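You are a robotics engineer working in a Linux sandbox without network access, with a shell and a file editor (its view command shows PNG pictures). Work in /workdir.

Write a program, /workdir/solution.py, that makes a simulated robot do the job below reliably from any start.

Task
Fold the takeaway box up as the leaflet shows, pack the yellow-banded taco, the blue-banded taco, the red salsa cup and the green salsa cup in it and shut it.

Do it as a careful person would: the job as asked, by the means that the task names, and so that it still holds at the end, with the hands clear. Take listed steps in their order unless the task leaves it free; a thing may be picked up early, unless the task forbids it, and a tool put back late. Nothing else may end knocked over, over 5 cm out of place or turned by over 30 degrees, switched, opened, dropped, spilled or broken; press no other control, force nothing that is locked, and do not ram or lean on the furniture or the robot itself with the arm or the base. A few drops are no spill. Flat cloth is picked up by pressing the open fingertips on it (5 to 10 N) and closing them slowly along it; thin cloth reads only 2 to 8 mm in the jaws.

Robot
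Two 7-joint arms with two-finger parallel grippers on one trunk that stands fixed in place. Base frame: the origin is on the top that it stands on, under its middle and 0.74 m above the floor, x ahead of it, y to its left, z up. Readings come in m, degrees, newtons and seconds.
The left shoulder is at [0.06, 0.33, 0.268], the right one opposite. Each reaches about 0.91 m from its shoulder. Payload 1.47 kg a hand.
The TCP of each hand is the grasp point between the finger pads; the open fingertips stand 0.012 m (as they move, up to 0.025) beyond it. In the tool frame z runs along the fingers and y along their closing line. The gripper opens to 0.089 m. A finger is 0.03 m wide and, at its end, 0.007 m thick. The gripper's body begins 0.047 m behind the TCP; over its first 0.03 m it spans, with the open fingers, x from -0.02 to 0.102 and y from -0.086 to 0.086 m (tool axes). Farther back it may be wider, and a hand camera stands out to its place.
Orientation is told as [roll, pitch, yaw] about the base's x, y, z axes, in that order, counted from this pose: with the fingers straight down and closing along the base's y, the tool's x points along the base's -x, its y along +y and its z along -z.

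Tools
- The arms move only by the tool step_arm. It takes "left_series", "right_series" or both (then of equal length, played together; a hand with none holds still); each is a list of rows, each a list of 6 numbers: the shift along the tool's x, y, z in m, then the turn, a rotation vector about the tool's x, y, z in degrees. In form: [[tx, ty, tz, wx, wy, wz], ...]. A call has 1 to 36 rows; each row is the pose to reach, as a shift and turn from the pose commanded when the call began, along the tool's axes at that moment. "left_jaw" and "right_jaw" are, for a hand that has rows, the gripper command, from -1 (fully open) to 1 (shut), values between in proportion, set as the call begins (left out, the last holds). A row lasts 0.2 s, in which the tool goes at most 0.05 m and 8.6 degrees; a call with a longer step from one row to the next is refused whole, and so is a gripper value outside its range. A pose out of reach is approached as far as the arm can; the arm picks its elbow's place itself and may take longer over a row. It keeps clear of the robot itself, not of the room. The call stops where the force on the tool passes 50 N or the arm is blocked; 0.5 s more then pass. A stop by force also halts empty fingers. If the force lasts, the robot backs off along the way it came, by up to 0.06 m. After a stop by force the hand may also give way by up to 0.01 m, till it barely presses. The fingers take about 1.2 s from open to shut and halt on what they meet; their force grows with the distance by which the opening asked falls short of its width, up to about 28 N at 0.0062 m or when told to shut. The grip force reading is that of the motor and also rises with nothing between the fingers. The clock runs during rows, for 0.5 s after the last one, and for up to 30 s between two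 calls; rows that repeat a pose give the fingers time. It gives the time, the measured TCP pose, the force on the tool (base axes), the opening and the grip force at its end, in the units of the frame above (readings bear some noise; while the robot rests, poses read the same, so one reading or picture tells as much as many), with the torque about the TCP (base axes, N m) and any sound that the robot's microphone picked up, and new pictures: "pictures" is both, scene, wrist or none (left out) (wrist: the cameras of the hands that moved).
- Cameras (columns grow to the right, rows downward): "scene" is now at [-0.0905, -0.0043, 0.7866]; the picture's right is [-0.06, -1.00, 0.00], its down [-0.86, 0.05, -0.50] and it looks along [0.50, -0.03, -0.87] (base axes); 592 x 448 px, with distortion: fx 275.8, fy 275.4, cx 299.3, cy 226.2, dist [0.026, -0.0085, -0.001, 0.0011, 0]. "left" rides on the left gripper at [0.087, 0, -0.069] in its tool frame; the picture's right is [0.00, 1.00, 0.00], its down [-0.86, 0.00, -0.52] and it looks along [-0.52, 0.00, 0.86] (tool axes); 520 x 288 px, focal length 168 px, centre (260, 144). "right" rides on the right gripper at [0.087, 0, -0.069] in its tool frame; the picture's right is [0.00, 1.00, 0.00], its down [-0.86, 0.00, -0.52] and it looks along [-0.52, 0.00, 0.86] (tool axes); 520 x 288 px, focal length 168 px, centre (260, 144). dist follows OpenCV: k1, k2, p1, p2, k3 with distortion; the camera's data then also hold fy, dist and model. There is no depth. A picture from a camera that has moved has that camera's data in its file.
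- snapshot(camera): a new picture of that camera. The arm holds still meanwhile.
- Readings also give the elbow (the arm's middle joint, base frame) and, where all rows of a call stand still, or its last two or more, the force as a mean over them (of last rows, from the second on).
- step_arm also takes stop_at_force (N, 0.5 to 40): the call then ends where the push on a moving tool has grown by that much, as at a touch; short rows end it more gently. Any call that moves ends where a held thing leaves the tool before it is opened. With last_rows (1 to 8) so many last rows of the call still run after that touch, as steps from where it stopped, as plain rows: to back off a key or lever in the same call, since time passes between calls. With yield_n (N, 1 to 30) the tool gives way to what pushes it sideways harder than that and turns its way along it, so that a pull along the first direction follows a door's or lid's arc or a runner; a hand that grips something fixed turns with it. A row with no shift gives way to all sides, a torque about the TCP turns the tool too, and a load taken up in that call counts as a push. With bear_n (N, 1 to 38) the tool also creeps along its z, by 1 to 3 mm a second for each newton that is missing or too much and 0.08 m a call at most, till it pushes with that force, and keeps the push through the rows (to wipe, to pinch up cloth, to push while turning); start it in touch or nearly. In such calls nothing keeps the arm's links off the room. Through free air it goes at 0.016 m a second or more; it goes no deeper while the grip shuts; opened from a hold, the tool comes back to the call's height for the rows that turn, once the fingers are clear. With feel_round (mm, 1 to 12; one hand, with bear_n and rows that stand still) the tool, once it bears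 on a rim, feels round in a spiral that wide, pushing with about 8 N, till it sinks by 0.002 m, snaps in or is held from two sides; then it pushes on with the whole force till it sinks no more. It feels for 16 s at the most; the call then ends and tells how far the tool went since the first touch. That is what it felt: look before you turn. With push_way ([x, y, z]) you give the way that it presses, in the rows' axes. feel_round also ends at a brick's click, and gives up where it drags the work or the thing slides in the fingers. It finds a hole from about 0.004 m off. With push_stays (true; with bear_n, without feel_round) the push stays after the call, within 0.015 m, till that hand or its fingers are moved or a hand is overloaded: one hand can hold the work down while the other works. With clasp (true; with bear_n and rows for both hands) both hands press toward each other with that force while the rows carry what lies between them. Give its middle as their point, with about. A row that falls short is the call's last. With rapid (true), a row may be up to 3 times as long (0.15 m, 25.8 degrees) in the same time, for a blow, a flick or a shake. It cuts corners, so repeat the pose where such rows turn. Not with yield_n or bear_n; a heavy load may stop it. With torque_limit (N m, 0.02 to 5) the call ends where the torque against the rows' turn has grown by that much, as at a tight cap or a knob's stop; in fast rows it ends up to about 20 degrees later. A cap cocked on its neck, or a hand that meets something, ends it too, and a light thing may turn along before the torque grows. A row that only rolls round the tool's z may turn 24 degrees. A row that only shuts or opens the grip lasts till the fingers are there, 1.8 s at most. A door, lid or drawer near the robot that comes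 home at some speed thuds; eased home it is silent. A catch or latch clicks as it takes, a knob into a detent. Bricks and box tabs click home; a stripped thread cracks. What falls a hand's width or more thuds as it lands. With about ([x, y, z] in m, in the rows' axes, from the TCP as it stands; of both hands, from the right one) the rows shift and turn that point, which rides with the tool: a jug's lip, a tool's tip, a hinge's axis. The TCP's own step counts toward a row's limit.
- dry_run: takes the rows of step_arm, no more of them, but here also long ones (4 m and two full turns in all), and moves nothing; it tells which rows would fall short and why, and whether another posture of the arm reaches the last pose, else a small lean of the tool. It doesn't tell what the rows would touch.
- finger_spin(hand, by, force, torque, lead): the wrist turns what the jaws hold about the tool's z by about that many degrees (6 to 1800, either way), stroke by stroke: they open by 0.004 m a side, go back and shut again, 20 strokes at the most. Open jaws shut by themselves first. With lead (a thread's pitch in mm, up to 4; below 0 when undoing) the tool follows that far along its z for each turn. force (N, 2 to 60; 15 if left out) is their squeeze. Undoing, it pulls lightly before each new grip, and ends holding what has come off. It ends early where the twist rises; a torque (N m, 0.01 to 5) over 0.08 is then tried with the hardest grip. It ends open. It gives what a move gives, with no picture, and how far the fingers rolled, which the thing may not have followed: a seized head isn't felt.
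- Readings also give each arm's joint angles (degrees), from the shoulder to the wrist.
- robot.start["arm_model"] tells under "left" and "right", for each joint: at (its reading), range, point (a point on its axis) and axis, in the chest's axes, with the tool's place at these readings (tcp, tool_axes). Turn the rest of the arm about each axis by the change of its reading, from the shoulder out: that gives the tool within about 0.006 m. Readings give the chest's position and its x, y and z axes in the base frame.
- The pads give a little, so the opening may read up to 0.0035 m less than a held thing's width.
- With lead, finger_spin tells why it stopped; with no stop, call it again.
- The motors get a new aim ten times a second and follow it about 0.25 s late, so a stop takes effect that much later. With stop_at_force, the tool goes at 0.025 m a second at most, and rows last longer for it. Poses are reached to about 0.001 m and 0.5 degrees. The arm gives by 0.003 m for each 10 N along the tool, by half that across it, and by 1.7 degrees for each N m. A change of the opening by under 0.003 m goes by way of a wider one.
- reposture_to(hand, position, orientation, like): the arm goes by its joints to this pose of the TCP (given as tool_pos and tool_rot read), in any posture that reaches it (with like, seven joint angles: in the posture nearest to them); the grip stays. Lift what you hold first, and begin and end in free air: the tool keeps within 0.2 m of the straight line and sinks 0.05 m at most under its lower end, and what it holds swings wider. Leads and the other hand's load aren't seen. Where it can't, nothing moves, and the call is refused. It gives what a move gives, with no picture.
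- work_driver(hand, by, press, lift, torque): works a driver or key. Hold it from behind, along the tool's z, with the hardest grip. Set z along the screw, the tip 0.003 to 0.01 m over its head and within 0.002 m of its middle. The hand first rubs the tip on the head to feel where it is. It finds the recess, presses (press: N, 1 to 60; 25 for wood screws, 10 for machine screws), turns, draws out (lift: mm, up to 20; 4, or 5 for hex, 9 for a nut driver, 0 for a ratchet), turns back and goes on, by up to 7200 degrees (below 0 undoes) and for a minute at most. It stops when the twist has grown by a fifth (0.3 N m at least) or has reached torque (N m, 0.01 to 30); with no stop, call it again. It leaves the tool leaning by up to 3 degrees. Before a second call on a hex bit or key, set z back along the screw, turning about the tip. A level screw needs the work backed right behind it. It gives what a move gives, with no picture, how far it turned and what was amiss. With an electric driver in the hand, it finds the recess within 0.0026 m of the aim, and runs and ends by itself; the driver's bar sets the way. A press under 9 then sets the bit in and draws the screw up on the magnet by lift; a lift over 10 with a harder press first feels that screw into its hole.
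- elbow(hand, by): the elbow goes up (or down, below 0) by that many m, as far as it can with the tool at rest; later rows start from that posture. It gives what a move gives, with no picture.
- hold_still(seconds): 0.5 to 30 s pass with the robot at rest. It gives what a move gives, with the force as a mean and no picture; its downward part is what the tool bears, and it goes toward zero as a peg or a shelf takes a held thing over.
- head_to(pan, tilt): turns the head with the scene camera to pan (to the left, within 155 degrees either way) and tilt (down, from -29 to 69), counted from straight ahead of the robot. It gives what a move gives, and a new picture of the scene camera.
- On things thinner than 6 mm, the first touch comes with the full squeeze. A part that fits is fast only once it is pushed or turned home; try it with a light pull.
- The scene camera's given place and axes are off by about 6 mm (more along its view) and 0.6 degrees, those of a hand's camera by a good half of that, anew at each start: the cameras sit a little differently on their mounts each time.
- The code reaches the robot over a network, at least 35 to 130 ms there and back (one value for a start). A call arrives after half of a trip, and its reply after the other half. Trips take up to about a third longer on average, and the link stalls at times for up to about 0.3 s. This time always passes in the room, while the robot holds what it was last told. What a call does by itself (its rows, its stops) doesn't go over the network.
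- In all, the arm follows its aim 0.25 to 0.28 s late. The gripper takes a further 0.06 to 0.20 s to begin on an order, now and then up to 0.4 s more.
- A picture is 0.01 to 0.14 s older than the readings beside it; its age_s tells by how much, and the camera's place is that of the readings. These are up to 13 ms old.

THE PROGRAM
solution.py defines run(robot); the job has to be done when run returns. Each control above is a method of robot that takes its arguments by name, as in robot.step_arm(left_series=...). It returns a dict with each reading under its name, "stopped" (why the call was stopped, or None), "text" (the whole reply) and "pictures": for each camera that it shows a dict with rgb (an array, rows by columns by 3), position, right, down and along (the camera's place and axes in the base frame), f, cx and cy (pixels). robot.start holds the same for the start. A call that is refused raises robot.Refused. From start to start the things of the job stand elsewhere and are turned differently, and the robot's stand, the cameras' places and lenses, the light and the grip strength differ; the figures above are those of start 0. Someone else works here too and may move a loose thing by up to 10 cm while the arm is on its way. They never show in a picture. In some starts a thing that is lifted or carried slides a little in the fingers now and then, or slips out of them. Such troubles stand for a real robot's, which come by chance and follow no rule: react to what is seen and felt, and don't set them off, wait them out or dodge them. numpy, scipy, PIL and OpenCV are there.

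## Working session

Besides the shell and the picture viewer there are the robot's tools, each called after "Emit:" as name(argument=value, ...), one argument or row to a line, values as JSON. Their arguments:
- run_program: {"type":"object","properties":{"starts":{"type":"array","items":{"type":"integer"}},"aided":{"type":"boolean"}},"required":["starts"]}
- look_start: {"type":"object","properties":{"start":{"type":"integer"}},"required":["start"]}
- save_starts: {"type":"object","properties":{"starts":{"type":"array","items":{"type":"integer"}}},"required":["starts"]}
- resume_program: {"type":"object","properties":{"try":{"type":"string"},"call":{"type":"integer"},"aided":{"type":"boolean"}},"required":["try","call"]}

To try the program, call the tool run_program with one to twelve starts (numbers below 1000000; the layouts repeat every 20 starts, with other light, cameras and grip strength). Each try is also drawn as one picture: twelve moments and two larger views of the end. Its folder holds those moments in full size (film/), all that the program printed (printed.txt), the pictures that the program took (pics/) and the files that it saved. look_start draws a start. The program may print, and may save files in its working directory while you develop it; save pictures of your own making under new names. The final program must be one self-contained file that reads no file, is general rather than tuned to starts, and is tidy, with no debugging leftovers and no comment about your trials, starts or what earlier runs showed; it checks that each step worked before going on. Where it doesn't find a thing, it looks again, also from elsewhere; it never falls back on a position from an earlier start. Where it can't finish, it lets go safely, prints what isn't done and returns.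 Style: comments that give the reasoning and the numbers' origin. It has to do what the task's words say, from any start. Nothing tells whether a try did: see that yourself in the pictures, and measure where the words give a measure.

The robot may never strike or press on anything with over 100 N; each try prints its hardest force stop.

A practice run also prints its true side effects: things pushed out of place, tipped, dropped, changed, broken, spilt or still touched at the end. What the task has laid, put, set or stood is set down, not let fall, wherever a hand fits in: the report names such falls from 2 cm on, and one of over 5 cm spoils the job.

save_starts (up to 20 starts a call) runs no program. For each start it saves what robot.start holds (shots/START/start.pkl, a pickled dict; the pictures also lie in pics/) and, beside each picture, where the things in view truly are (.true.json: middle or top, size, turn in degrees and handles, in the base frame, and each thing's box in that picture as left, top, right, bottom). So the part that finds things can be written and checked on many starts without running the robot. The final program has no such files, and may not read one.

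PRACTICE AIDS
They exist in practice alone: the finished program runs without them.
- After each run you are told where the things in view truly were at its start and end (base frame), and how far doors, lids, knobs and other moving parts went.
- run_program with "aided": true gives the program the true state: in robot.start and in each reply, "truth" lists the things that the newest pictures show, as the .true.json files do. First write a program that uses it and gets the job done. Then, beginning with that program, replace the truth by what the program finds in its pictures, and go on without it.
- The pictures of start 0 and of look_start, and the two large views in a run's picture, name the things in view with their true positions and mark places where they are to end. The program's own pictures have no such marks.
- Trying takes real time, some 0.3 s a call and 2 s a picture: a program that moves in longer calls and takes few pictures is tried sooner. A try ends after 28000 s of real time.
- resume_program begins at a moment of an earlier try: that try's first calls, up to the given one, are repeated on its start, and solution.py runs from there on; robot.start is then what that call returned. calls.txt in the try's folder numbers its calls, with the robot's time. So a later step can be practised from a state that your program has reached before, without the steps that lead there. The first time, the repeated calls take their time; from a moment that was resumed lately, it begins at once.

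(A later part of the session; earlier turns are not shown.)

```bash
cd /workdir; cat src/20_vision.py
```

```text
# ---------------------------------------------------------------------------- seeing the card

CARD_TINT = np.array([0.23, 0.34])  # ln(R/G) and ln(G/B) of lit card under neutral light


def ramp(values, middle, width):
    """A soft threshold, from -1 to 1."""
    return np.clip((values - middle) / width, -1, 1)


class Camera:
    """What is learnt about a camera: its error on the mount, and its colour cast."""

    def __init__(self, shift, tilt):
        self.error = np.zeros(6)  # shift and rotation vector in the camera's own axes
        self.doubt = np.repeat([shift, tilt], 3)
        self.cast = np.zeros(2)


class View:
    """One picture, with maps that tell card, cloth and hidden parts from one another."""

    def __init__(self, camera, picture):
        self.camera, self.picture = camera, picture
        self.rgb = picture['rgb'].astype(np.float32)
        self.axes = np.array([picture[k] for k in ('right', 'down', 'along')], float)
        self.focal = np.array([picture['f'], picture.get('fy', picture['f'])])
        self.centre = np.array([picture['cx'], picture['cy']])
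        self.size = np.array(self.rgb.shape[1::-1])
        self.sort_pixels()

    def sort_pixels(self):
        """Colour ratios do not change with shade, so the pixels are sorted by them.

        ln(R/G) is 0.15 or more on card and under 0 on the green and white cloth. ln(G/B) is
        0.3 or more on card, 0.2 on the floor and under 0.12 on the white robot. The fingers
        are nearly black. Where robot or fingers are, the card may be hidden.
        """
        logs = np.log(cv2.GaussianBlur(self.rgb, (0, 0), 0.6) + 3)
        self.red = logs[..., 0] - logs[..., 1] - np.float32(self.camera.cast[0])
        self.warm = logs[..., 1] - logs[..., 2] - np.float32(self.camera.cast[1])
        self.light = np.exp(logs.max(2))
        self.light /= np.median(self.light)
        hidden = (self.light < 0.36) | ((self.warm < 0.11) & (np.abs(self.red) < 0.11))
        hidden = cv2.morphologyEx(hidden.astype(np.uint8), cv2.MORPH_OPEN, np.ones((4, 4)))
        self.shown = 1 - cv2.dilate(hidden, np.ones((5, 5))).astype(np.float32)
        self.card = np.minimum(ramp(self.red, 0.08, 0.05), ramp(self.warm, 0.265, 0.04))
        self.card *= self.shown

    @property
    def place(self):
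        return self.picture['position'] + self.camera.error[:3] @ self.axes

    def project(self, points):
        """Pixels of base frame points. What lies behind the camera lands far outside."""
        seen = (points - self.place) @ (self.axes.T @ turned(self.camera.error[3:]))
        flat = np.clip(seen[..., :2] / np.maximum(seen[..., 2:], 0.01), -30, 30)
        if self.picture.get('dist') is not None:
            k1, k2, p1, p2, k3 = self.picture['dist']
            x, y = flat[..., 0], flat[..., 1]
            r = np.minimum(x * x + y * y, 2.5)  # the lens model holds only inside the picture
            grow = 1 + k1 * r + k2 * r ** 2 + k3 * r ** 3
            flat = np.stack([x * grow + 2 * p1 * x * y + p2 * (r + 2 * x * x),
                             y * grow + p1 * (r + 2 * y * y) + 2 * p2 * x * y], -1)
        return flat * self.focal + self.centre

    def ray(self, pixel):
        """The direction of a pixel; two corrections take up the lens and the mount."""
        aim = np.array(pixel, float)
        for _ in range(3):
            ray = unit(np.r_[(aim - self.centre) / self.focal, 1] @ self.axes)
            aim += pixel - self.project(self.place + ray)
        return ray

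    def paint(self, faces):
        """The mask of the pixels that these polygons of the base frame cover."""
        mask = np.zeros(self.size[::-1], np.uint8)
        if not faces:
            return mask
        corners = np.round(self.project(np.vstack(faces)) * 16).astype(np.int32)
        for polygon in np.split(corners, np.cumsum([len(face) for face in faces[:-1]])):
            cv2.fillPoly(mask, [polygon], 1, shift=4)
        return mask


def sample(image, pixels):
    """An image's values at an array (rows by columns by 2) of pixels; 0 outside it."""
    return cv2.remap(image, pixels.astype(np.float32), None, cv2.INTER_LINEAR)


def cover(views, card):
    """Pixels of card that the model covers, less the pixels of anything else that it covers."""
    faces = card.faces()
    masks = [view.paint(faces) for view in views]
    return sum(cv2.mean(v.card, mask)[0] * cv2.countNonZero(mask) for v, mask in zip(views, masks))


def outline_marks(view, card):
    """Points of the model's silhouette: panel, point on the blank, pixel, outward normal."""
    names, flats, places, ahead = [], [], [], []
    for name, (rotation, shift) in card.frames().items():
        points, ways = RIMS[name]
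        both = np.stack([points - [0, 0, HALF_THICK], points + [0, 0, HALF_THICK]])
        names += [name] * len(points)
        flats.append(both)
        places.append(both @ rotation.T + shift)
        ahead.append((both[0] + 0.001 * ways) @ rotation.T + shift)
    flats, pixels = np.concatenate(flats, 1), view.project(np.concatenate(places, 1))
    along = view.project(np.vstack(ahead)) - pixels[0]
    pace = np.linalg.norm(along, axis=1) + 1e-9
    normals = along[:, ::-1] * [1, -1] / pace[:, None]
    mask = view.paint(card.faces()).astype(np.float32)
    every, marks = np.arange(len(names)), []
    for outward in (normals, -normals):
        # Of the card's two faces the one that reaches farther out makes the silhouette.
        face = (pixels * outward).sum(-1).argmax(0)
        pixel = pixels[face, every]
        across = sample(mask, pixel[:, None] + outward[:, None] * np.array([-3, 1.8, 4])[:, None])
        keep = (across[:, 0] > 0.5) & (across[:, 1:].max(1) < 0.5) & (pace > 0.15)
        keep &= ((pixel > 5) & (pixel < view.size - 6)).all(1)
        marks.append((np.array(names)[keep], flats[face, every][keep], pixel[keep], outward[keep]))
    return [np.concatenate(part) for part in zip(*marks)]


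def find_edges(view, pixels, normals, reach):
    """How far along each normal the card ends (NaN where it does not), and which are in sight."""
    steps = np.arange(-reach - 4, reach + 4.1, 0.5)
    lines = pixels[:, None] + normals[:, None] * steps[:, None]
    card, colour = sample(view.card, lines), sample(view.rgb, lines)
    # Three pixels of card followed by three of something else make a step of 1.
    step = cv2.filter2D(card, -1, np.array([[1.0] * 6 + [0] * 3 + [-1.0] * 6]) / 12)
    best = 8 + (step - 0.25 * np.abs(steps) / reach)[:, 8:-8].argmax(1)
    rows = np.arange(len(pixels))
    # Colour ratios are blurred; the sharpest change of colour near by gives the exact place.
    slope = np.linalg.norm(np.gradient(colour, axis=1), axis=2)
    weights = (slope * np.exp(-((steps - steps[best][:, None]) / 2) ** 2)) ** 4 + 1e-9
    offsets = (weights * steps).sum(1) / weights.sum(1)
    in_sight = sample(view.shown, lines)[:, np.abs(steps) <= 3].min(1) > 0.5
    return np.where(step[rows, best] > 0.6, offsets, np.nan), in_sight


def fit_outline(views, card, doubt, cameras=(), reaches=(10, 7, 5, 3, 3, 2)):
    """Gauss-Newton fit of the model's silhouette to the card's edges in all views.

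    doubt gives the values that are free, each with how far it may be off. The errors of the
    given cameras are fitted along with them. Returns the card, and the share of its outline
    in sight that has an edge within 1.5 pixels.
    """
    card, keys = Card(card), list(doubt)
    spread = np.concatenate([[doubt[k] for k in keys]] + [c.doubt for c in cameras])
    prior = np.concatenate([[card[k] for k in keys]] + [np.zeros(6) for c in cameras])
    values = np.concatenate([[card[k] for k in keys]] + [c.error for c in cameras])

    def apply(values):
        card.update(zip(keys, values))
        for camera, error in zip(cameras, values[len(keys):].reshape(-1, 6)):
            camera.error = error

    def misses(values, matches):
        apply(values)
        frames, out = card.frames(), []
        rotations, shifts = (np.array(part) for part in zip(*frames.values()))
        for view, panel, flats, targets, normals in matches:
            points = np.einsum('nij,nj->ni', rotations[panel], flats) + shifts[panel]
            out.append(((view.project(points) - targets) * normals).sum(1))
        return np.concatenate(out)

    agreed = 0.0
    for reach in reaches:
        matches, in_sight = [], 0
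        for view in views:
            names, flats, pixels, normals = outline_marks(view, card)
            if len(names):
                offsets, shown = find_edges(view, pixels, normals, reach)
                found = np.isfinite(offsets)
                panel = np.array([list(PANELS).index(name) for name in names])
                targets = pixels + normals * offsets[:, None]
                matches.append((view, *(a[found] for a in (panel, flats, targets, normals))))
                in_sight += (shown | found).sum()
        if in_sight < 50:
            return card, 0.0
        miss = misses(values, matches)
        slopes = np.array([misses(values + nudge, matches) - miss
                           for nudge in np.diag(spread * 0.01)]).T / 0.01
        change = np.zeros(len(values))
        for _ in range(4):
            # Neighbouring marks share their errors, so each counts as good to 2 pixels only.
            weights = 0.25 / (1 + ((miss + slopes @ change) / (0.35 * reach)) ** 2)
            change = -np.linalg.solve((slopes.T * weights) @ slopes + np.eye(len(values)),
                                      slopes.T @ (weights * miss) + (values - prior) / spread)
        values = values + change * spread
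        agreed = (np.abs(misses(values, matches)) < 1.5).sum() / in_sight
    return card, agreed


def scan(views, card, key, values):
    """The card with one fold set to the value that covers best; a far one must do better."""
    scores = [cover(views, card.but({key: v})) - 1.5 * abs(v - card[key]) for v in values]
    return card.but({key: values[int(np.argmax(scores))]})


def grid(middle, spans, steps):
    """All combinations of values round a middle, as rows."""
    lines = [m + np.arange(-round(r / s), round(r / s) + 1) * s
             for m, r, s in zip(middle, spans, steps)]
    return np.stack(np.meshgrid(*lines), -1).reshape(-1, len(lines))


def placed(points, places):
    """The points (rows) put at each of the places (rows of x, y, turn)."""
    rotations = turned(np.outer(places[:, 2], [0, 0, 1]))
    return points @ rotations.transpose(0, 2, 1) + (places * [1, 1, 0])[:, None]


def search(views, card, shift, turn):
    """The card moved, by up to shift and turn, to where most of it lies on card pixels."""
    points = card.but({'x': 0, 'y': 0, 'turn': 0}).cloud()[::17]
    best = [card['x'], card['y'], card['turn']]
    for spans, steps in (((shift, shift, turn), (0.015, 0.015, 7.5)),
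                         ((0.012, 0.012, 6), (0.004, 0.004, 2))):
        places = grid(best, spans, steps)
        scores = [sum(sample(v.card, v.project(placed(points, part))).sum(1) for v in views)
                  for part in np.array_split(places, len(places) // 1000 + 1)]
        best = places[np.concatenate(scores).argmax()]
    return card.but(dict(zip(('x', 'y', 'turn'), best)))


def track(views, card, worked, loose):
    """Fit the card. Worked folds may be anywhere, loose ones near their last angle."""
    for key in worked:
        card = scan(views, card, key, np.arange(-60, 125, 6))
    doubt = {key: 8 if key in worked else 2 for key in FOLDS if key in loose or key in worked}
    return fit_outline(views, card, {'x': 0.02, 'y': 0.02, 'turn': 6, **doubt})


def learn_cast(views, card):
    """Measure each camera's colour cast on the flat blank, and sort the pixels anew."""
    for camera in {view.camera for view in views}:
        tints = []
        for view in views:
            if view.camera is camera:
                inside = cv2.erode(view.paint(card.faces()), np.ones((7, 7))) > 0
                inside &= (view.shown > 0) & (view.red > 0.08)
                tints.append(np.c_[view.red[inside], view.warm[inside]])
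        if sum(map(len, tints)) > 500:
            camera.cast += np.median(np.vstack(tints), 0) - CARD_TINT
    for view in views:
        view.sort_pixels()


def table_edge(views, card):
    """The x at which the green cloth ends, or None.

    The cloth hangs down beyond the edge, so only cameras over the table are asked.
    """
    xs, ys = np.arange(0.25, 0.55, 0.001), np.arange(-0.4, 0.4, 0.005)
    table = np.stack([*np.meshgrid(xs, ys), np.zeros((len(ys), len(xs)))], -1)
    ends = []
    for view in views:
        pixels = view.project(table)
        clear = view.shown * (1 - cv2.dilate(view.paint(card.faces()), np.ones((5, 5))))
        cloth = sample(ramp(-view.red, -0.08, 0.05) * clear, pixels)
        step = cv2.filter2D(cloth, -1, np.array([[1.0] * 10 + [0] + [-1.0] * 10]) / 20)
        end = xs[step.argmax(1)]
        ends += list(end[(step.max(1) > 0.7) & (end > view.place[0])])
    return np.median(ends) if len(ends) > 20 else None


# ---------------------------------------------------------------------------- seeing the food

TACOS = ('yellow-banded taco', 'blue-banded taco')
CUPS = ('red salsa cup', 'green salsa cup')
TACO_SIZE = np.array([0.104, 0.039, 0.028])  # measured in top views; the band is 24 mm wide
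CUP_WIDTH, CUP_HEIGHT = 0.045, 0.030  # the lid: a 30 mm disc of colour in a white ring


def taco_model():
    """Points on a taco, a bar with round ends, their normals, and which are on the band."""
    x, angle = grid((0, 90), (0.049, 130), (0.0027, 10)).T
    slim = np.sqrt(1 - (np.maximum(np.abs(x) - 0.034, 0) / 0.018) ** 2)
    normals = np.c_[0 * x, np.cos(np.radians(angle)), np.sin(np.radians(angle))]
    points = normals * slim[:, None] * TACO_SIZE / 2 + np.c_[x, 0 * x, 0 * x + TACO_SIZE[2] / 2]
    return points, normals, np.abs(x) < 0.012


def cup_model():
    """Points on a cup's lid, their normals, and which are on the coloured disc."""
    flat = grid((0, 0), (0.022, 0.022), (0.002, 0.002))
    radius = np.linalg.norm(flat, axis=1)
    flat, radius = flat[radius < CUP_WIDTH / 2], radius[radius < CUP_WIDTH / 2]
    points = np.c_[flat, np.full(len(flat), CUP_HEIGHT)]
    return points, np.tile([0, 0, 1.0], (len(flat), 1)), radius < 0.015


FOOD_MODELS = {**dict.fromkeys(TACOS, taco_model()), **dict.fromkeys(CUPS, cup_model())}


def food_maps(view, name):
    """Where the food's own colour is, and where its foil or white ring may be (-1 to 1).

    The limits lie about half way between each colour's ratios and those of card and cloth.
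    """
    red, warm = view.red, view.warm
    colour = {
        'yellow': np.minimum(ramp(warm, 0.8, 0.15), ramp(-np.abs(red - 0.28), -0.25, 0.1)),
        'blue': np.minimum(ramp(-warm, 0.08, 0.1), ramp(-red, 0.15, 0.1)),
        'red': np.minimum(ramp(red, 0.35, 0.1), ramp(red - warm, 0.25, 0.1)),
        'green': np.minimum(ramp(warm, 0.52, 0.08), ramp(-red, 0.12, 0.08)),
    }[re.match(r'\w+', name).group()]
    colour = np.minimum(colour, ramp(view.light, 0.25, 0.05))
    # Foil and ring are grey or white: less warm than card and less green than the cloth.
    rest = np.minimum(ramp(-warm, -0.33, 0.08), -colour)
    rest = np.minimum(rest, ramp(red + 0.5 * (0.2 - warm), 0.0 if name in TACOS else -0.1, 0.04))
    return colour, rest


def match_food(view, name, maps, clear, place, height):
    """Refine a rough place (x, y, turn). Returns it, and how well colour and rest agree."""
    points, normals, coloured = FOOD_MODELS[name]
    turns = (90, 12, 3) if name in TACOS else (0, 0, 0)
    for shift, turn in zip((0.012, 0.003, 0.001), turns):
        places = grid(place, (shift, shift, turn), (shift / 2, shift / 2, min(turn / 3, 15) or 1))
        at = placed(points + [0, 0, height], places)
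        # Each point counts by the area that it shows to the camera.
        facing = (placed(normals, places * [0, 0, 1]) * (view.place - at)).sum(2).clip(0)
        pixels = view.project(at)
        # What a wall hides counts neither way, but a food that is mostly hidden cannot score.
        weights = facing * sample(clear, pixels)
        scores = np.array([(sample(image, pixels) * weights)[:, part].sum(1)
                           / (0.8 * weights + 0.2 * facing + 1e-9)[:, part].sum(1)
                           for image, part in zip(maps, (coloured, ~coloured))])
        best = scores.sum(0).argmax()
        place = places[best]
    return place, scores[:, best]


def inside(card, point):
    """Whether a point lies over the box's floor, between its walls."""
    return bool((np.abs(card.to_box(np.r_[point[:2], 0])[:2]) < [0.0625, 0.09]).all())


def find_food(views, name, card, edge):
    """Where a food stands (x, y, turn), on the table or in the box, or None.

    Each patch of its colour that is over the table and of about its size (a band or a lid
    shows 2 to 12 square cm) is tried against its model. The good match seen from nearest wins.
    """
    best, best_rank = None, 0.0
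    for view in views:
        maps = food_maps(view, name)
        _, _, stats, middles = cv2.connectedComponentsWithStats((maps[0] > 0).astype(np.uint8))
        for pixels, middle in zip(stats[1:, cv2.CC_STAT_AREA], middles[1:]):
            if pixels < 15:
                continue
            ray = view.ray(middle)
            point = view.place + ray * (0.027 - view.place[2]) / min(ray[2], -1e-3)
            depth = (point - view.place) @ view.axes[2]
            area = pixels * (depth / view.focal[0]) ** 2 * (ray @ view.axes[2])
            on_table = -0.15 < point[0] < edge + 0.04 and abs(point[1]) < 0.65
            # A ray flatter than 25 degrees may pass over the table to things beyond it.
            if ray[2] > -0.42 or not on_table or not 0.00012 < area < 0.0016:
                continue
            clear = 1 - view.paint(card.faces(between=(view.place, point))).astype(np.float32)
            place, scores = match_food(view, name, maps, clear, [*point[:2], 0],
                                       2 * HALF_THICK * inside(card, point))
            rank = scores.mean() ** 3 * math.sqrt(pixels)
            if scores[0] > 0.35 and scores[1] > 0.15 and rank > best_rank:
                best, best_rank = place, rank
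    return best
```

```bash
cd /workdir; cat src/30_hands.py src/40_route.py
```

```text
# ---------------------------------------------------------------------------- the hands
#
# A pose is [x, y, z, yaw, lean_x, lean_y]: the TCP, the hand's turn about its fingers, and how
# far its wrist leans toward +x and +y. The left hand has its camera at the back at yaw 0,
# forward at 180 and outward at 270; the right hand has the same at the negative yaws. Yaws are
# never wrapped, so that a path between two of them stays within the wrist's range.

FINGERS_DOWN = np.diag([-1.0, 1.0, -1.0])
OPEN = 0.089
FAR_SIDE = np.array([-0.015, 0, 0])  # a finger's narrow side away from the camera (half of 30 mm)
FINGER_BACK = np.array([0, 0.0045, 0])  # a point on the back of a shut fingertip


class Upset(Exception):
    """A step cannot go on as planned: the hands draw back, look, and try again."""


def tool_axes(poses):
    """The tool's axes (as columns) at a pose, or at each of an array of them."""
    zero = 0 * poses[..., 3]
    lean = turned(np.stack([-poses[..., 5], poses[..., 4], zero], -1))
    return lean @ turned(np.stack([zero, zero, poses[..., 3]], -1)) @ FINGERS_DOWN


def pose_of(position, axes, near_yaw):
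    up = -axes[:, 2]
    aslant = np.hypot(*up[:2])
    lean = up[:2] / max(aslant, 1e-9) * math.degrees(math.atan2(aslant, up[2]))
    rest = tool_axes(np.r_[0, 0, 0, 0, lean]).T @ axes
    yaw = -math.degrees(math.atan2(rest[1, 0], rest[0, 0]))
    return np.r_[position, near_yaw + wrapped(yaw - near_yaw), lean]


def finger_length(width):
    """How far the fingertips stand beyond the TCP: they swing on links of 55 mm, from 12 mm
    beyond it when open to 25 mm when nearly shut."""
    return math.sqrt(0.055 ** 2 - (width / 2 - 0.009) ** 2) - 0.030


def tip_pose(tip, yaw, lean, width, offset=(0, 0, 0)):
    """The pose that puts the fingertips' middle, plus an offset in tool axes, at a point."""
    pose = np.r_[tip, yaw, lean].astype(float)
    pose[:3] -= tool_axes(pose) @ (np.array([0, 0, finger_length(width)]) + offset)
    return pose


def raised(pose, height):
    return pose + [0, 0, height, 0, 0, 0]


def rows_for(start, path):
    """Rows of step_arm for a path. Past half a turn the rotation vector keeps its direction."""
    axes, rows, last = tool_axes(start), [], np.zeros(3)
    for pose in path:
        turn = Rotation.from_matrix(axes.T @ tool_axes(pose)).as_rotvec(degrees=True)
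        long_way = turn * (1 - 360 / max(np.linalg.norm(turn), 1e-9))
        last = turn if np.linalg.norm(turn - last) <= np.linalg.norm(long_way - last) else long_way
        rows.append([*axes.T @ (pose - start)[:3], *last])
    return rows


class Hand:
    """One arm. Its rows count from the pose last commanded, which is kept as aim."""

    def __init__(self, job, name):
        self.job, self.name, self.side = job, name, SIDE[name]
        self.shoulder = np.array([0.06, 0.33 * self.side, 0.268])
        self.aim, self.aim_known = self.pose, True
        self.laden = False

    @property
    def other(self):
        return self.job.hands[OTHER[self.name]]

    def reading(self, key):
        return self.job.reply.get(f'{self.name}_{key}')

    @property
    def pose(self):
        """The measured pose. The wrist's last joint tells which of the equal yaws it has."""
        position = np.array(self.reading('tool_pos'))
        axes = Rotation.from_euler('xyz', self.reading('tool_rot'), degrees=True).as_matrix()
        yaw = self.bearing(position) + self.side * (180 + self.reading('joint angles')[6])
        return pose_of(position, axes @ FINGERS_DOWN, yaw)

    @property
    def force(self):
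        """The force on the tool in the box's axes; the mean where there is one."""
        mean = self.reading('mean force')
        return self.job.card.axes.T @ (self.reading('force') if mean is None else mean)

    @property
    def width(self):
        return self.reading('width')

    def bearing(self, point):
        return math.degrees(math.atan2(point[1] - self.shoulder[1], point[0] - self.shoulder[0]))

    def miss(self, pose):
        """What to add to a pose to make up for the 1 to 3 mm by which the arm stands off it."""
        return np.clip(pose - self.pose, -0.003, 0.003) * [1, 1, 1, 0, 0, 0]

    def go(self, path, width=None, pace=0.045, spin=8, rest=0, touch=None):
        """Move through a pose or a list of them, at most pace m and spin degrees a row, and
        stay for rest rows. With touch (N) stop there, and return whether that happened."""
        poses, ahead = [self.aim, *np.atleast_2d(path)], []
        for a, b in zip(poses, poses[1:]):
            rows = max(np.linalg.norm((b - a)[:3]) / pace, np.linalg.norm((b - a)[3:]) / spin)
            ahead += list(np.linspace(a, b, max(1, math.ceil(rows - 1e-6)) + 1)[1:])
        ahead += ahead[-1:] * rest
        order = {}
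        if width is not None:
            order[f'{self.name}_jaw'] = float(np.clip(1 - 2 * width / OPEN, -1, 1))
        if touch is not None:
            order['stop_at_force'] = touch
        part, ahead = ahead[:36], ahead[36:]
        order[f'{self.name}_series'] = rows_for(self.aim, part)
        reply = self.job.note(self.job.robot.step_arm(**order))
        if reply['stopped']:
            others_aim = self.other.aim
            for hand in (self, self.other):
                hand.aim, hand.aim_known = hand.pose, False
            if 'left the tool' in reply['stopped'] and not self.laden:
                # Card that slides off open fingers also ends a call. The stop takes the other
                # hand's push away, so that is put back before going on.
                self.other.go(others_aim)
                done = min(int(re.search(r'row (\d+)', reply['text']).group(1)), len(part))
                return self.go(part[done - 1:] + ahead, width, touch=touch)
            if touch is not None and 'left the tool' not in reply['stopped']:
                return True
            raise Upset(f'the {self.name} hand was stopped: {reply["stopped"]}')
        self.aim = part[-1]
        if 'out of reach' in reply['text']:
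            self.aim, self.aim_known = self.pose, False
            if np.linalg.norm((self.aim - part[-1])[:3]) > 0.008:
                raise Upset(f'the {self.name} hand cannot reach its place')
        return bool(ahead) and self.go(ahead, width, touch=touch)

    def feel_to(self, path, touch=15, rest=1):
        """Go slowly through what should be free air; a touch there ends the step."""
        if self.go(path, touch=touch, rest=rest):
            raise Upset(f'the {self.name} hand met something')

    def jaws(self, width, rest=4):
        self.go(self.aim, width, rest=rest)

    def travel(self, goal, width=None, load=(), skip=None, **options):
        """Go to a pose by a way that clears the box, the food and the robot itself."""
        room = Room(self, max(width or 0, self.width), load, skip)
        self.go(route(room, self.aim, goal), width, **options)

    def reaches(self, path):
        text = self.job.robot.dry_run(**{f'{self.name}_series': rows_for(self.aim, path)})['text']
        return 'fall short' not in text

    def take_aim(self):
        """After a stop the commanded pose is known only roughly; set it anew, in free air."""
        if not self.aim_known:
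            angles = Rotation.from_matrix(tool_axes(self.aim) @ FINGERS_DOWN).as_euler('xyz', True)
            self.job.note(self.job.robot.reposture_to(
                hand=self.name, position=self.aim[:3].tolist(), orientation=angles.tolist(),
                like=list(self.reading('joint angles'))))
            self.aim_known = True

    def hold_down(self, pose, force):
        """Set the fingertips on the card at this pose and press with that force (N).

        The arm gives about 0.33 mm for each newton, and under load its tip creeps away from
        the shoulder by 0.15 mm for each; both are put in beforehand, the rest by feel.
        """
        first = min(force, 18)
        creep = unit((self.shoulder - pose[:3])[:2]) * 0.00015 * first
        self.feel_to(raised(pose, 0.005))
        self.go(pose + [*creep, -0.00033 * first, 0, 0, 0], pace=0.003, rest=2)
        if self.pose[2] > pose[2] + 0.005:
            raise Upset('the holding hand did not get down to the card')
        # Open fingers are stiffer, and are not to be pushed sideways: they would fold in.
        give = np.array([0.00042] * 3 if self.width < 0.05 else [0, 0, 0.00018])
        for _ in range(6):
            error = (self.force - [0, 0, force]) * give
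            if (np.abs(error) <= 2.5 * give).all():
                break
            error[:2] *= self.force[2] > 5
            shift = self.job.card.axes @ np.clip(error, -0.006, 0.006)
            self.go(self.aim + np.r_[shift, 0, 0, 0], pace=0.003, rest=2)
        if self.force[2] < 0.6 * force:
            raise Upset('the holding hand found nothing to press on')

    def lift_off(self, *then):
        """End a push straight upward, so that the card is not dragged along."""
        pose = self.pose
        self.go([pose, raised(pose, 0.004)], pace=0.006)
        self.go([raised(pose, 0.05), *then])


# ---------------------------------------------------------------------------- ways through the air


def hand_balls(width):
    """Balls (x, y, z, radius in tool axes) that enclose a hand; the last one is the wrist."""
    tip, balls = finger_length(width), []
    for s in (1, -1):
        balls += [(0, s * (width / 2 + 0.003), tip - 0.012, 0.015),  # fingertip
                  (0, s * (width / 2 + 0.006), tip - 0.04, 0.016),  # finger
                  (0, s * (width / 2 + 0.025), -0.055, 0.02),  # knuckle
                  (0, s * 0.028, -0.065, 0.03)]  # palm
    return np.array(balls + [(0.092, 0, -0.086, 0.026), (0.055, 0, -0.11, 0.02),  # camera
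                             (0, 0, -0.11, 0.05), (-0.035, 0, -0.10, 0.028), (0, 0, -0.18, 0.04),
                             (0, 0, -0.25, 0.055)])


def arm_balls(hand, poses, width, load=()):
    """Middles and radii of the balls of load, hand and (the last two) forearm at each pose."""
    balls = np.vstack([*load, hand_balls(width)])
    middles = poses[:, None, :3] + balls[:, :3] @ tool_axes(poses).transpose(0, 2, 1)
    wrists = middles[:, -1]
    toward = hand.shoulder - wrists
    toward[:, 2] = np.maximum(toward[:, 2], 0) + 0.05  # the elbow stays above the wrist
    toward /= np.linalg.norm(toward, axis=1, keepdims=True)
    forearms = wrists[:, None] + toward[:, None] * [[0.07], [0.14]]
    return np.concatenate([middles, forearms], 1), np.r_[balls[:, 3], 0.055, 0.05]


def food_balls(name, place):
    """Balls that enclose a food standing at (x, y, turn)."""
    return [np.r_[place[:2] + along * heading(place[2]), 0.013, 0.024]
            for along in ((-0.032, 0, 0.032) if name in TACOS else (0,))]


def rod_distance(points, start, end):
    start, along = np.array(start, float), np.subtract(end, start)
    share = np.clip((points - start) @ along / (along @ along), 0, 1)
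    return np.linalg.norm(points - start - share[..., None] * along, axis=-1)


class Room:
    """What one hand has to keep clear of; the robot does not keep its hands apart by itself."""

    def __init__(self, hand, width, load=(), skip=None):
        self.hand, self.width, self.load = hand, width, load
        self.table = -0.01
        self.card = cKDTree(hand.job.card.cloud())
        middles, radii = arm_balls(hand.other, hand.other.aim[None], hand.other.width)
        things = [np.c_[middles[0], radii]]
        for name, place in hand.job.food.items():
            things += food_balls(name, place) if name != skip else []
        self.things = np.vstack(things)

    def gaps(self, poses):
        """The least clearance at each pose. The arm's own limits count as obstacles too."""
        middles, radii = arm_balls(self.hand, poses, self.width, self.load)
        to_things = np.linalg.norm(middles[:, :, None] - self.things[:, :3], axis=-1)
        free = np.minimum.reduce([
            self.card.query(middles, distance_upper_bound=0.1)[0],
            (to_things - self.things[:, 3]).min(-1),
            rod_distance(middles, (0, 0, 0), (-0.03, 0, 0.8)) - 0.03,  # the head's post
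            rod_distance(middles, (0.045, 0, 0), (0.045, 0, 0.08)) - 0.03,  # and its foot
            middles[..., 2] - self.table])
        for hand in (self.hand, self.hand.other):
            column = rod_distance(middles[:, :-2], hand.shoulder * [1, 1, 0], hand.shoulder)
            free[:, :-2] = np.minimum(free[:, :-2], column - 0.072)
        # The elbow lets the wrist be 0.215 to 0.66 m from the shoulder, and the wrist rolls
        # 175 degrees either way from the arm's own direction.
        arm = middles[:, -3] - self.hand.shoulder
        length = np.linalg.norm(arm, axis=1)
        roll = poses[:, 3] - np.degrees(np.arctan2(arm[:, 1], arm[:, 0])) - 180 * self.hand.side
        return np.minimum.reduce([(free - radii).min(1), length - 0.215, 0.66 - length,
                                  (175 - np.abs(roll)) * 0.002])


def turn_lean(poses, way):
    """Poses with the lean turned by the yaw; between such poses a hand keeps its tilt."""
    poses = np.array(poses, float)
    lean = (poses[..., 4] + 1j * poses[..., 5]) * np.exp(1j * way * np.radians(poses[..., 3]))
    poses[..., 4], poses[..., 5] = lean.real, lean.imag
    return poses


def route(room, start, goal, margin=0.022):
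    """A short way by two points that keeps the margin where it can (a cross-entropy search).

    With a load the way is also kept low, and the hand's tilt steady.
    """
    laden = len(room.load) > 0
    ends = turn_lean([start, goal], -1)
    shares = np.linspace(0, 1, 11)[1:, None]

    def corners(vias):
        both = np.broadcast_to(ends, (len(vias), 2, 6))
        return np.concatenate([both[:, :1], vias, both[:, 1:]], 1)

    def costs(vias):
        points = corners(vias)
        legs = np.diff(points, axis=1)
        poses = turn_lean(points[:, :-1, None] + legs[:, :, None] * shares, 1)
        gaps = room.gaps(poses.reshape(-1, 6)).reshape(poses.shape[:3])
        lengths = np.linalg.norm(legs * [1, 1, 1, 0.001, 0.002, 0.002], axis=2, keepdims=True)
        toll = 1 + (np.maximum(0, margin - gaps) / 0.004) ** 2 + 15 * laden * poses[..., 2]
        return ((lengths / len(shares) + 0.003) * toll).sum((1, 2)), gaps.min((1, 2))

    best = straight = ends[0] + (ends[1] - ends[0]) * np.array([[1], [2]]) / 3
    (lowest,), (gap,) = costs(best[None])
    enough = min(0.012, room.gaps(np.array([start, goal])).min() - 0.002)
    dice = np.random.default_rng(0)
    for attempt in range(5 if gap < margin else 0):
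        middle = straight
        spread = np.array([0.08, 0.08, 0.06, 45] + [0 if laden else 12] * 2) * (1 + attempt / 3)
        for _ in range(14):
            vias = middle + spread * dice.standard_normal((80, 2, 6))
            cost, gaps = costs(vias)
            top = np.argsort(cost)[:10]
            middle, spread = vias[top].mean(0), (spread + vias[top].std(0)) / 2
            if cost[top[0]] < lowest:
                best, lowest, gap = vias[top[0]], cost[top[0]], gaps[top[0]]
        if gap >= enough:
            break
    points = corners(best[None])[0]
    path = [np.linspace(a, b, int(abs(b[3] - a[3]) / 15) + 2)[1:]
            for a, b in zip(points, points[1:])]
    return list(turn_lean(np.vstack(path), 1))
```

```bash
cd /workdir; cat src/50_job.py
```

```text
# ---------------------------------------------------------------------------- keeping track

LOCKED_SIDE = {'outer': 90, 'rim': 89, 'inner': 91, 'front ear': 90, 'back ear': 90}
GOOD_FIT, FAIR_FIT = 0.85, 0.7  # shares of the card's outline that have to match


class Job:
    """The robot, and all that is known of the box and the food."""

    def __init__(self, robot):
        self.robot, self.reply = robot, robot.start
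        self.hands = {name: Hand(self, name) for name in HANDS}
        self.left, self.right = self.hands['left'], self.hands['right']
        # The mounts' errors, as given for the robot: 6 mm and 0.6 degrees, half that on a hand.
        self.cameras = {'scene': Camera(0.006, 0.6), 'left': Camera(0.0035, 0.35),
                        'right': Camera(0.0035, 0.35)}
        self.card = self.seen_card = Card({'x': 0.25})  # a stand-in till the blank is found
        self.worked = []  # folds bent since the last look
        self.locked = []  # sides whose tabs are home
        self.edge = None  # x of the table's far edge
        self.food = {}  # name: (x, y, turn), of what stands on the table
        self.packed = {}  # name: (X, Y), of what is in the box
        self.clicks = 0

    def note(self, reply):
        self.reply = reply
        self.clicks += reply['text'].count('click')
        return reply

    def wait(self, seconds):
        self.note(self.robot.hold_still(seconds=seconds))

    def pose(self, tip, yaw, lean_x=0, lean_y=0, width=0.0, offset=(0, 0, 0)):
        """As tip_pose, with point, yaw and lean given in the box frame."""
        return tip_pose(self.card.to_base(np.array(tip, float)), yaw + self.card['turn'],
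                        self.card.axes[:2, :2] @ [lean_x, lean_y], width, offset)

    def expect(self, changes):
        """Note what a step should have done; the next look starts from there."""
        self.card = self.card.but(changes)
        self.worked += [key for key in changes if key in FOLDS]

    def look(self, *cameras):
        return [View(self.cameras[name], self.robot.snapshot(camera=name)['pictures'][name])
                for name in cameras or self.cameras]

    def refit(self, views):
        """Fit the card as expected; failing that, search for it and doubt every fold."""
        held = [f'{side} {fold}' for side in self.locked for fold in LOCKED_SIDE]
        loose = [key for key in FOLDS if key not in held]
        card = track(views, self.card, [], [])[0]
        fits = [track(views, card, [key for key in loose if key in self.worked], loose)]
        for guess in (self.card, self.seen_card):
            if max(agreed for _, agreed in fits) < GOOD_FIT:
                card = track(views, search(views, guess, 0.135, 45), [], [])[0]
                fits.append(track(views, card, loose, loose))
        return max(fits, key=lambda fit: fit[1])

    def note_food(self, views):
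        for name in TACOS + CUPS:
            place = None if name in self.packed else find_food(views, name, self.card, self.edge)
            if place is not None:
                self.food[name] = place


def watch_pose(hand, back=0.0):
    """Ahead of the box and to its side, with the camera looking down and back at it."""
    card, s = hand.job.card, hand.side
    tip = [max(card['x'], 0.29) + 0.06, card['y'] + (0.15 + back) * s, 0.18 + back]
    return tip_pose(tip, 225 * s, [15.5, 15.5 * s], OPEN)


def stand_by(hand, pose):
    """Bring a hand to a pose in free air and open it, which clears its camera's view."""
    if np.abs((hand.aim - pose) * [1, 1, 1, 0.002, 0.002, 0.002]).max() > 0.02:
        hand.travel(pose, rest=2)
    hand.take_aim()
    if hand.width < OPEN - 0.004:
        hand.jaws(OPEN)


def stand_aside(hand):
    stand_by(hand, watch_pose(hand) + [0, 0.08 * hand.side, 0, 0, 0, 0])


def review(first):
    """Draw both hands back, this one first, and see where the box is and how it is folded."""
    job = first.job
    for back in (0.0, 0.07):
        for hand in (first, first.other):
            stand_by(hand, watch_pose(hand, back))
        views = job.look()
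        card, agreed = job.refit(views)
        if agreed > FAIR_FIT:
            job.card = job.seen_card = card
            job.worked = []
            job.note_food(views)
            return
    raise GiveUp('the box cannot be made out')


def confirm(hand):
    """Just before a touch, see that the box has not been moved since the last look."""
    job = hand.job
    views = job.look(hand.name, 'scene')
    here, agreed = track(views, job.card, [], [])
    there, rival = track(views, search(views, job.card, 0.12, 30), [], [])
    found = there if rival > agreed + 0.1 else here
    shift = np.linalg.norm(found.origin - job.card.origin)
    if max(agreed, rival) > 0.5 and (shift > 0.008 or abs(found['turn'] - job.card['turn']) > 4):
        job.card = found
        raise Upset('the box has been moved')


def survey(job):
    """Find the blank, the table's edge and the food, and calibrate the cameras on the blank.

    A camera's error on its mount turns with the hand and the blank's place does not, so views
    at several yaws tell the two apart.
    """
    # The hand that is farther over on the other's side clears the middle first.
    for hand in sorted(job.hands.values(), key=lambda hand: hand.side * hand.aim[1]):
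        stand_by(hand, np.array([0.40, 0.28 * hand.side, 0.26, 180 * hand.side, 0, 0]))
    job.robot.head_to(pan=0, tilt=62)
    views = job.look()
    job.card = search(views, job.card, 0.21, 75)
    for hand in job.hands.values():
        s = hand.side
        stand_by(hand, np.array([0.31, job.card['y'] / 2 + 0.15 * s, 0.17, 270 * s, 0, 15 * s]))
    views += job.look(*HANDS)
    for hand in job.hands.values():
        s = hand.side
        stand_by(hand, np.array([0.33, job.card['y'] / 2 + 0.20 * s, 0.21, 150 * s, 12, 15 * s]))
    views += job.look(*HANDS)
    for hand in job.hands.values():
        stand_by(hand, watch_pose(hand))
    views += job.look()
    learn_cast(views, job.card)
    card, agreed = fit_outline(views, job.card, {'x': 0.02, 'y': 0.02, 'turn': 6},
                               list(job.cameras.values()))
    edge = table_edge(views, card)
    if agreed > GOOD_FIT and edge is not None:
        job.card = job.seen_card = card
        job.edge = edge
        job.note_food(views)


def look_for(job, name):
    """Look for a food from over each part of the table in turn."""
    job.food.pop(name, None)
    for x, y in ((0.36, 0.44), (0.32, 0.16), (0.44, 0.30)):
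        for hand in (job.right, job.left) if name in TACOS else (job.left, job.right):
            stand_aside(hand.other)
            stand_by(hand, np.array([x, y * hand.side, 0.27, 180 * hand.side, 8, 0]))
            place = find_food(job.look(hand.name, 'scene'), name, job.card, job.edge)
            if place is not None:
                job.food[name] = place
                return
    raise GiveUp(f'the {name} cannot be found')
```

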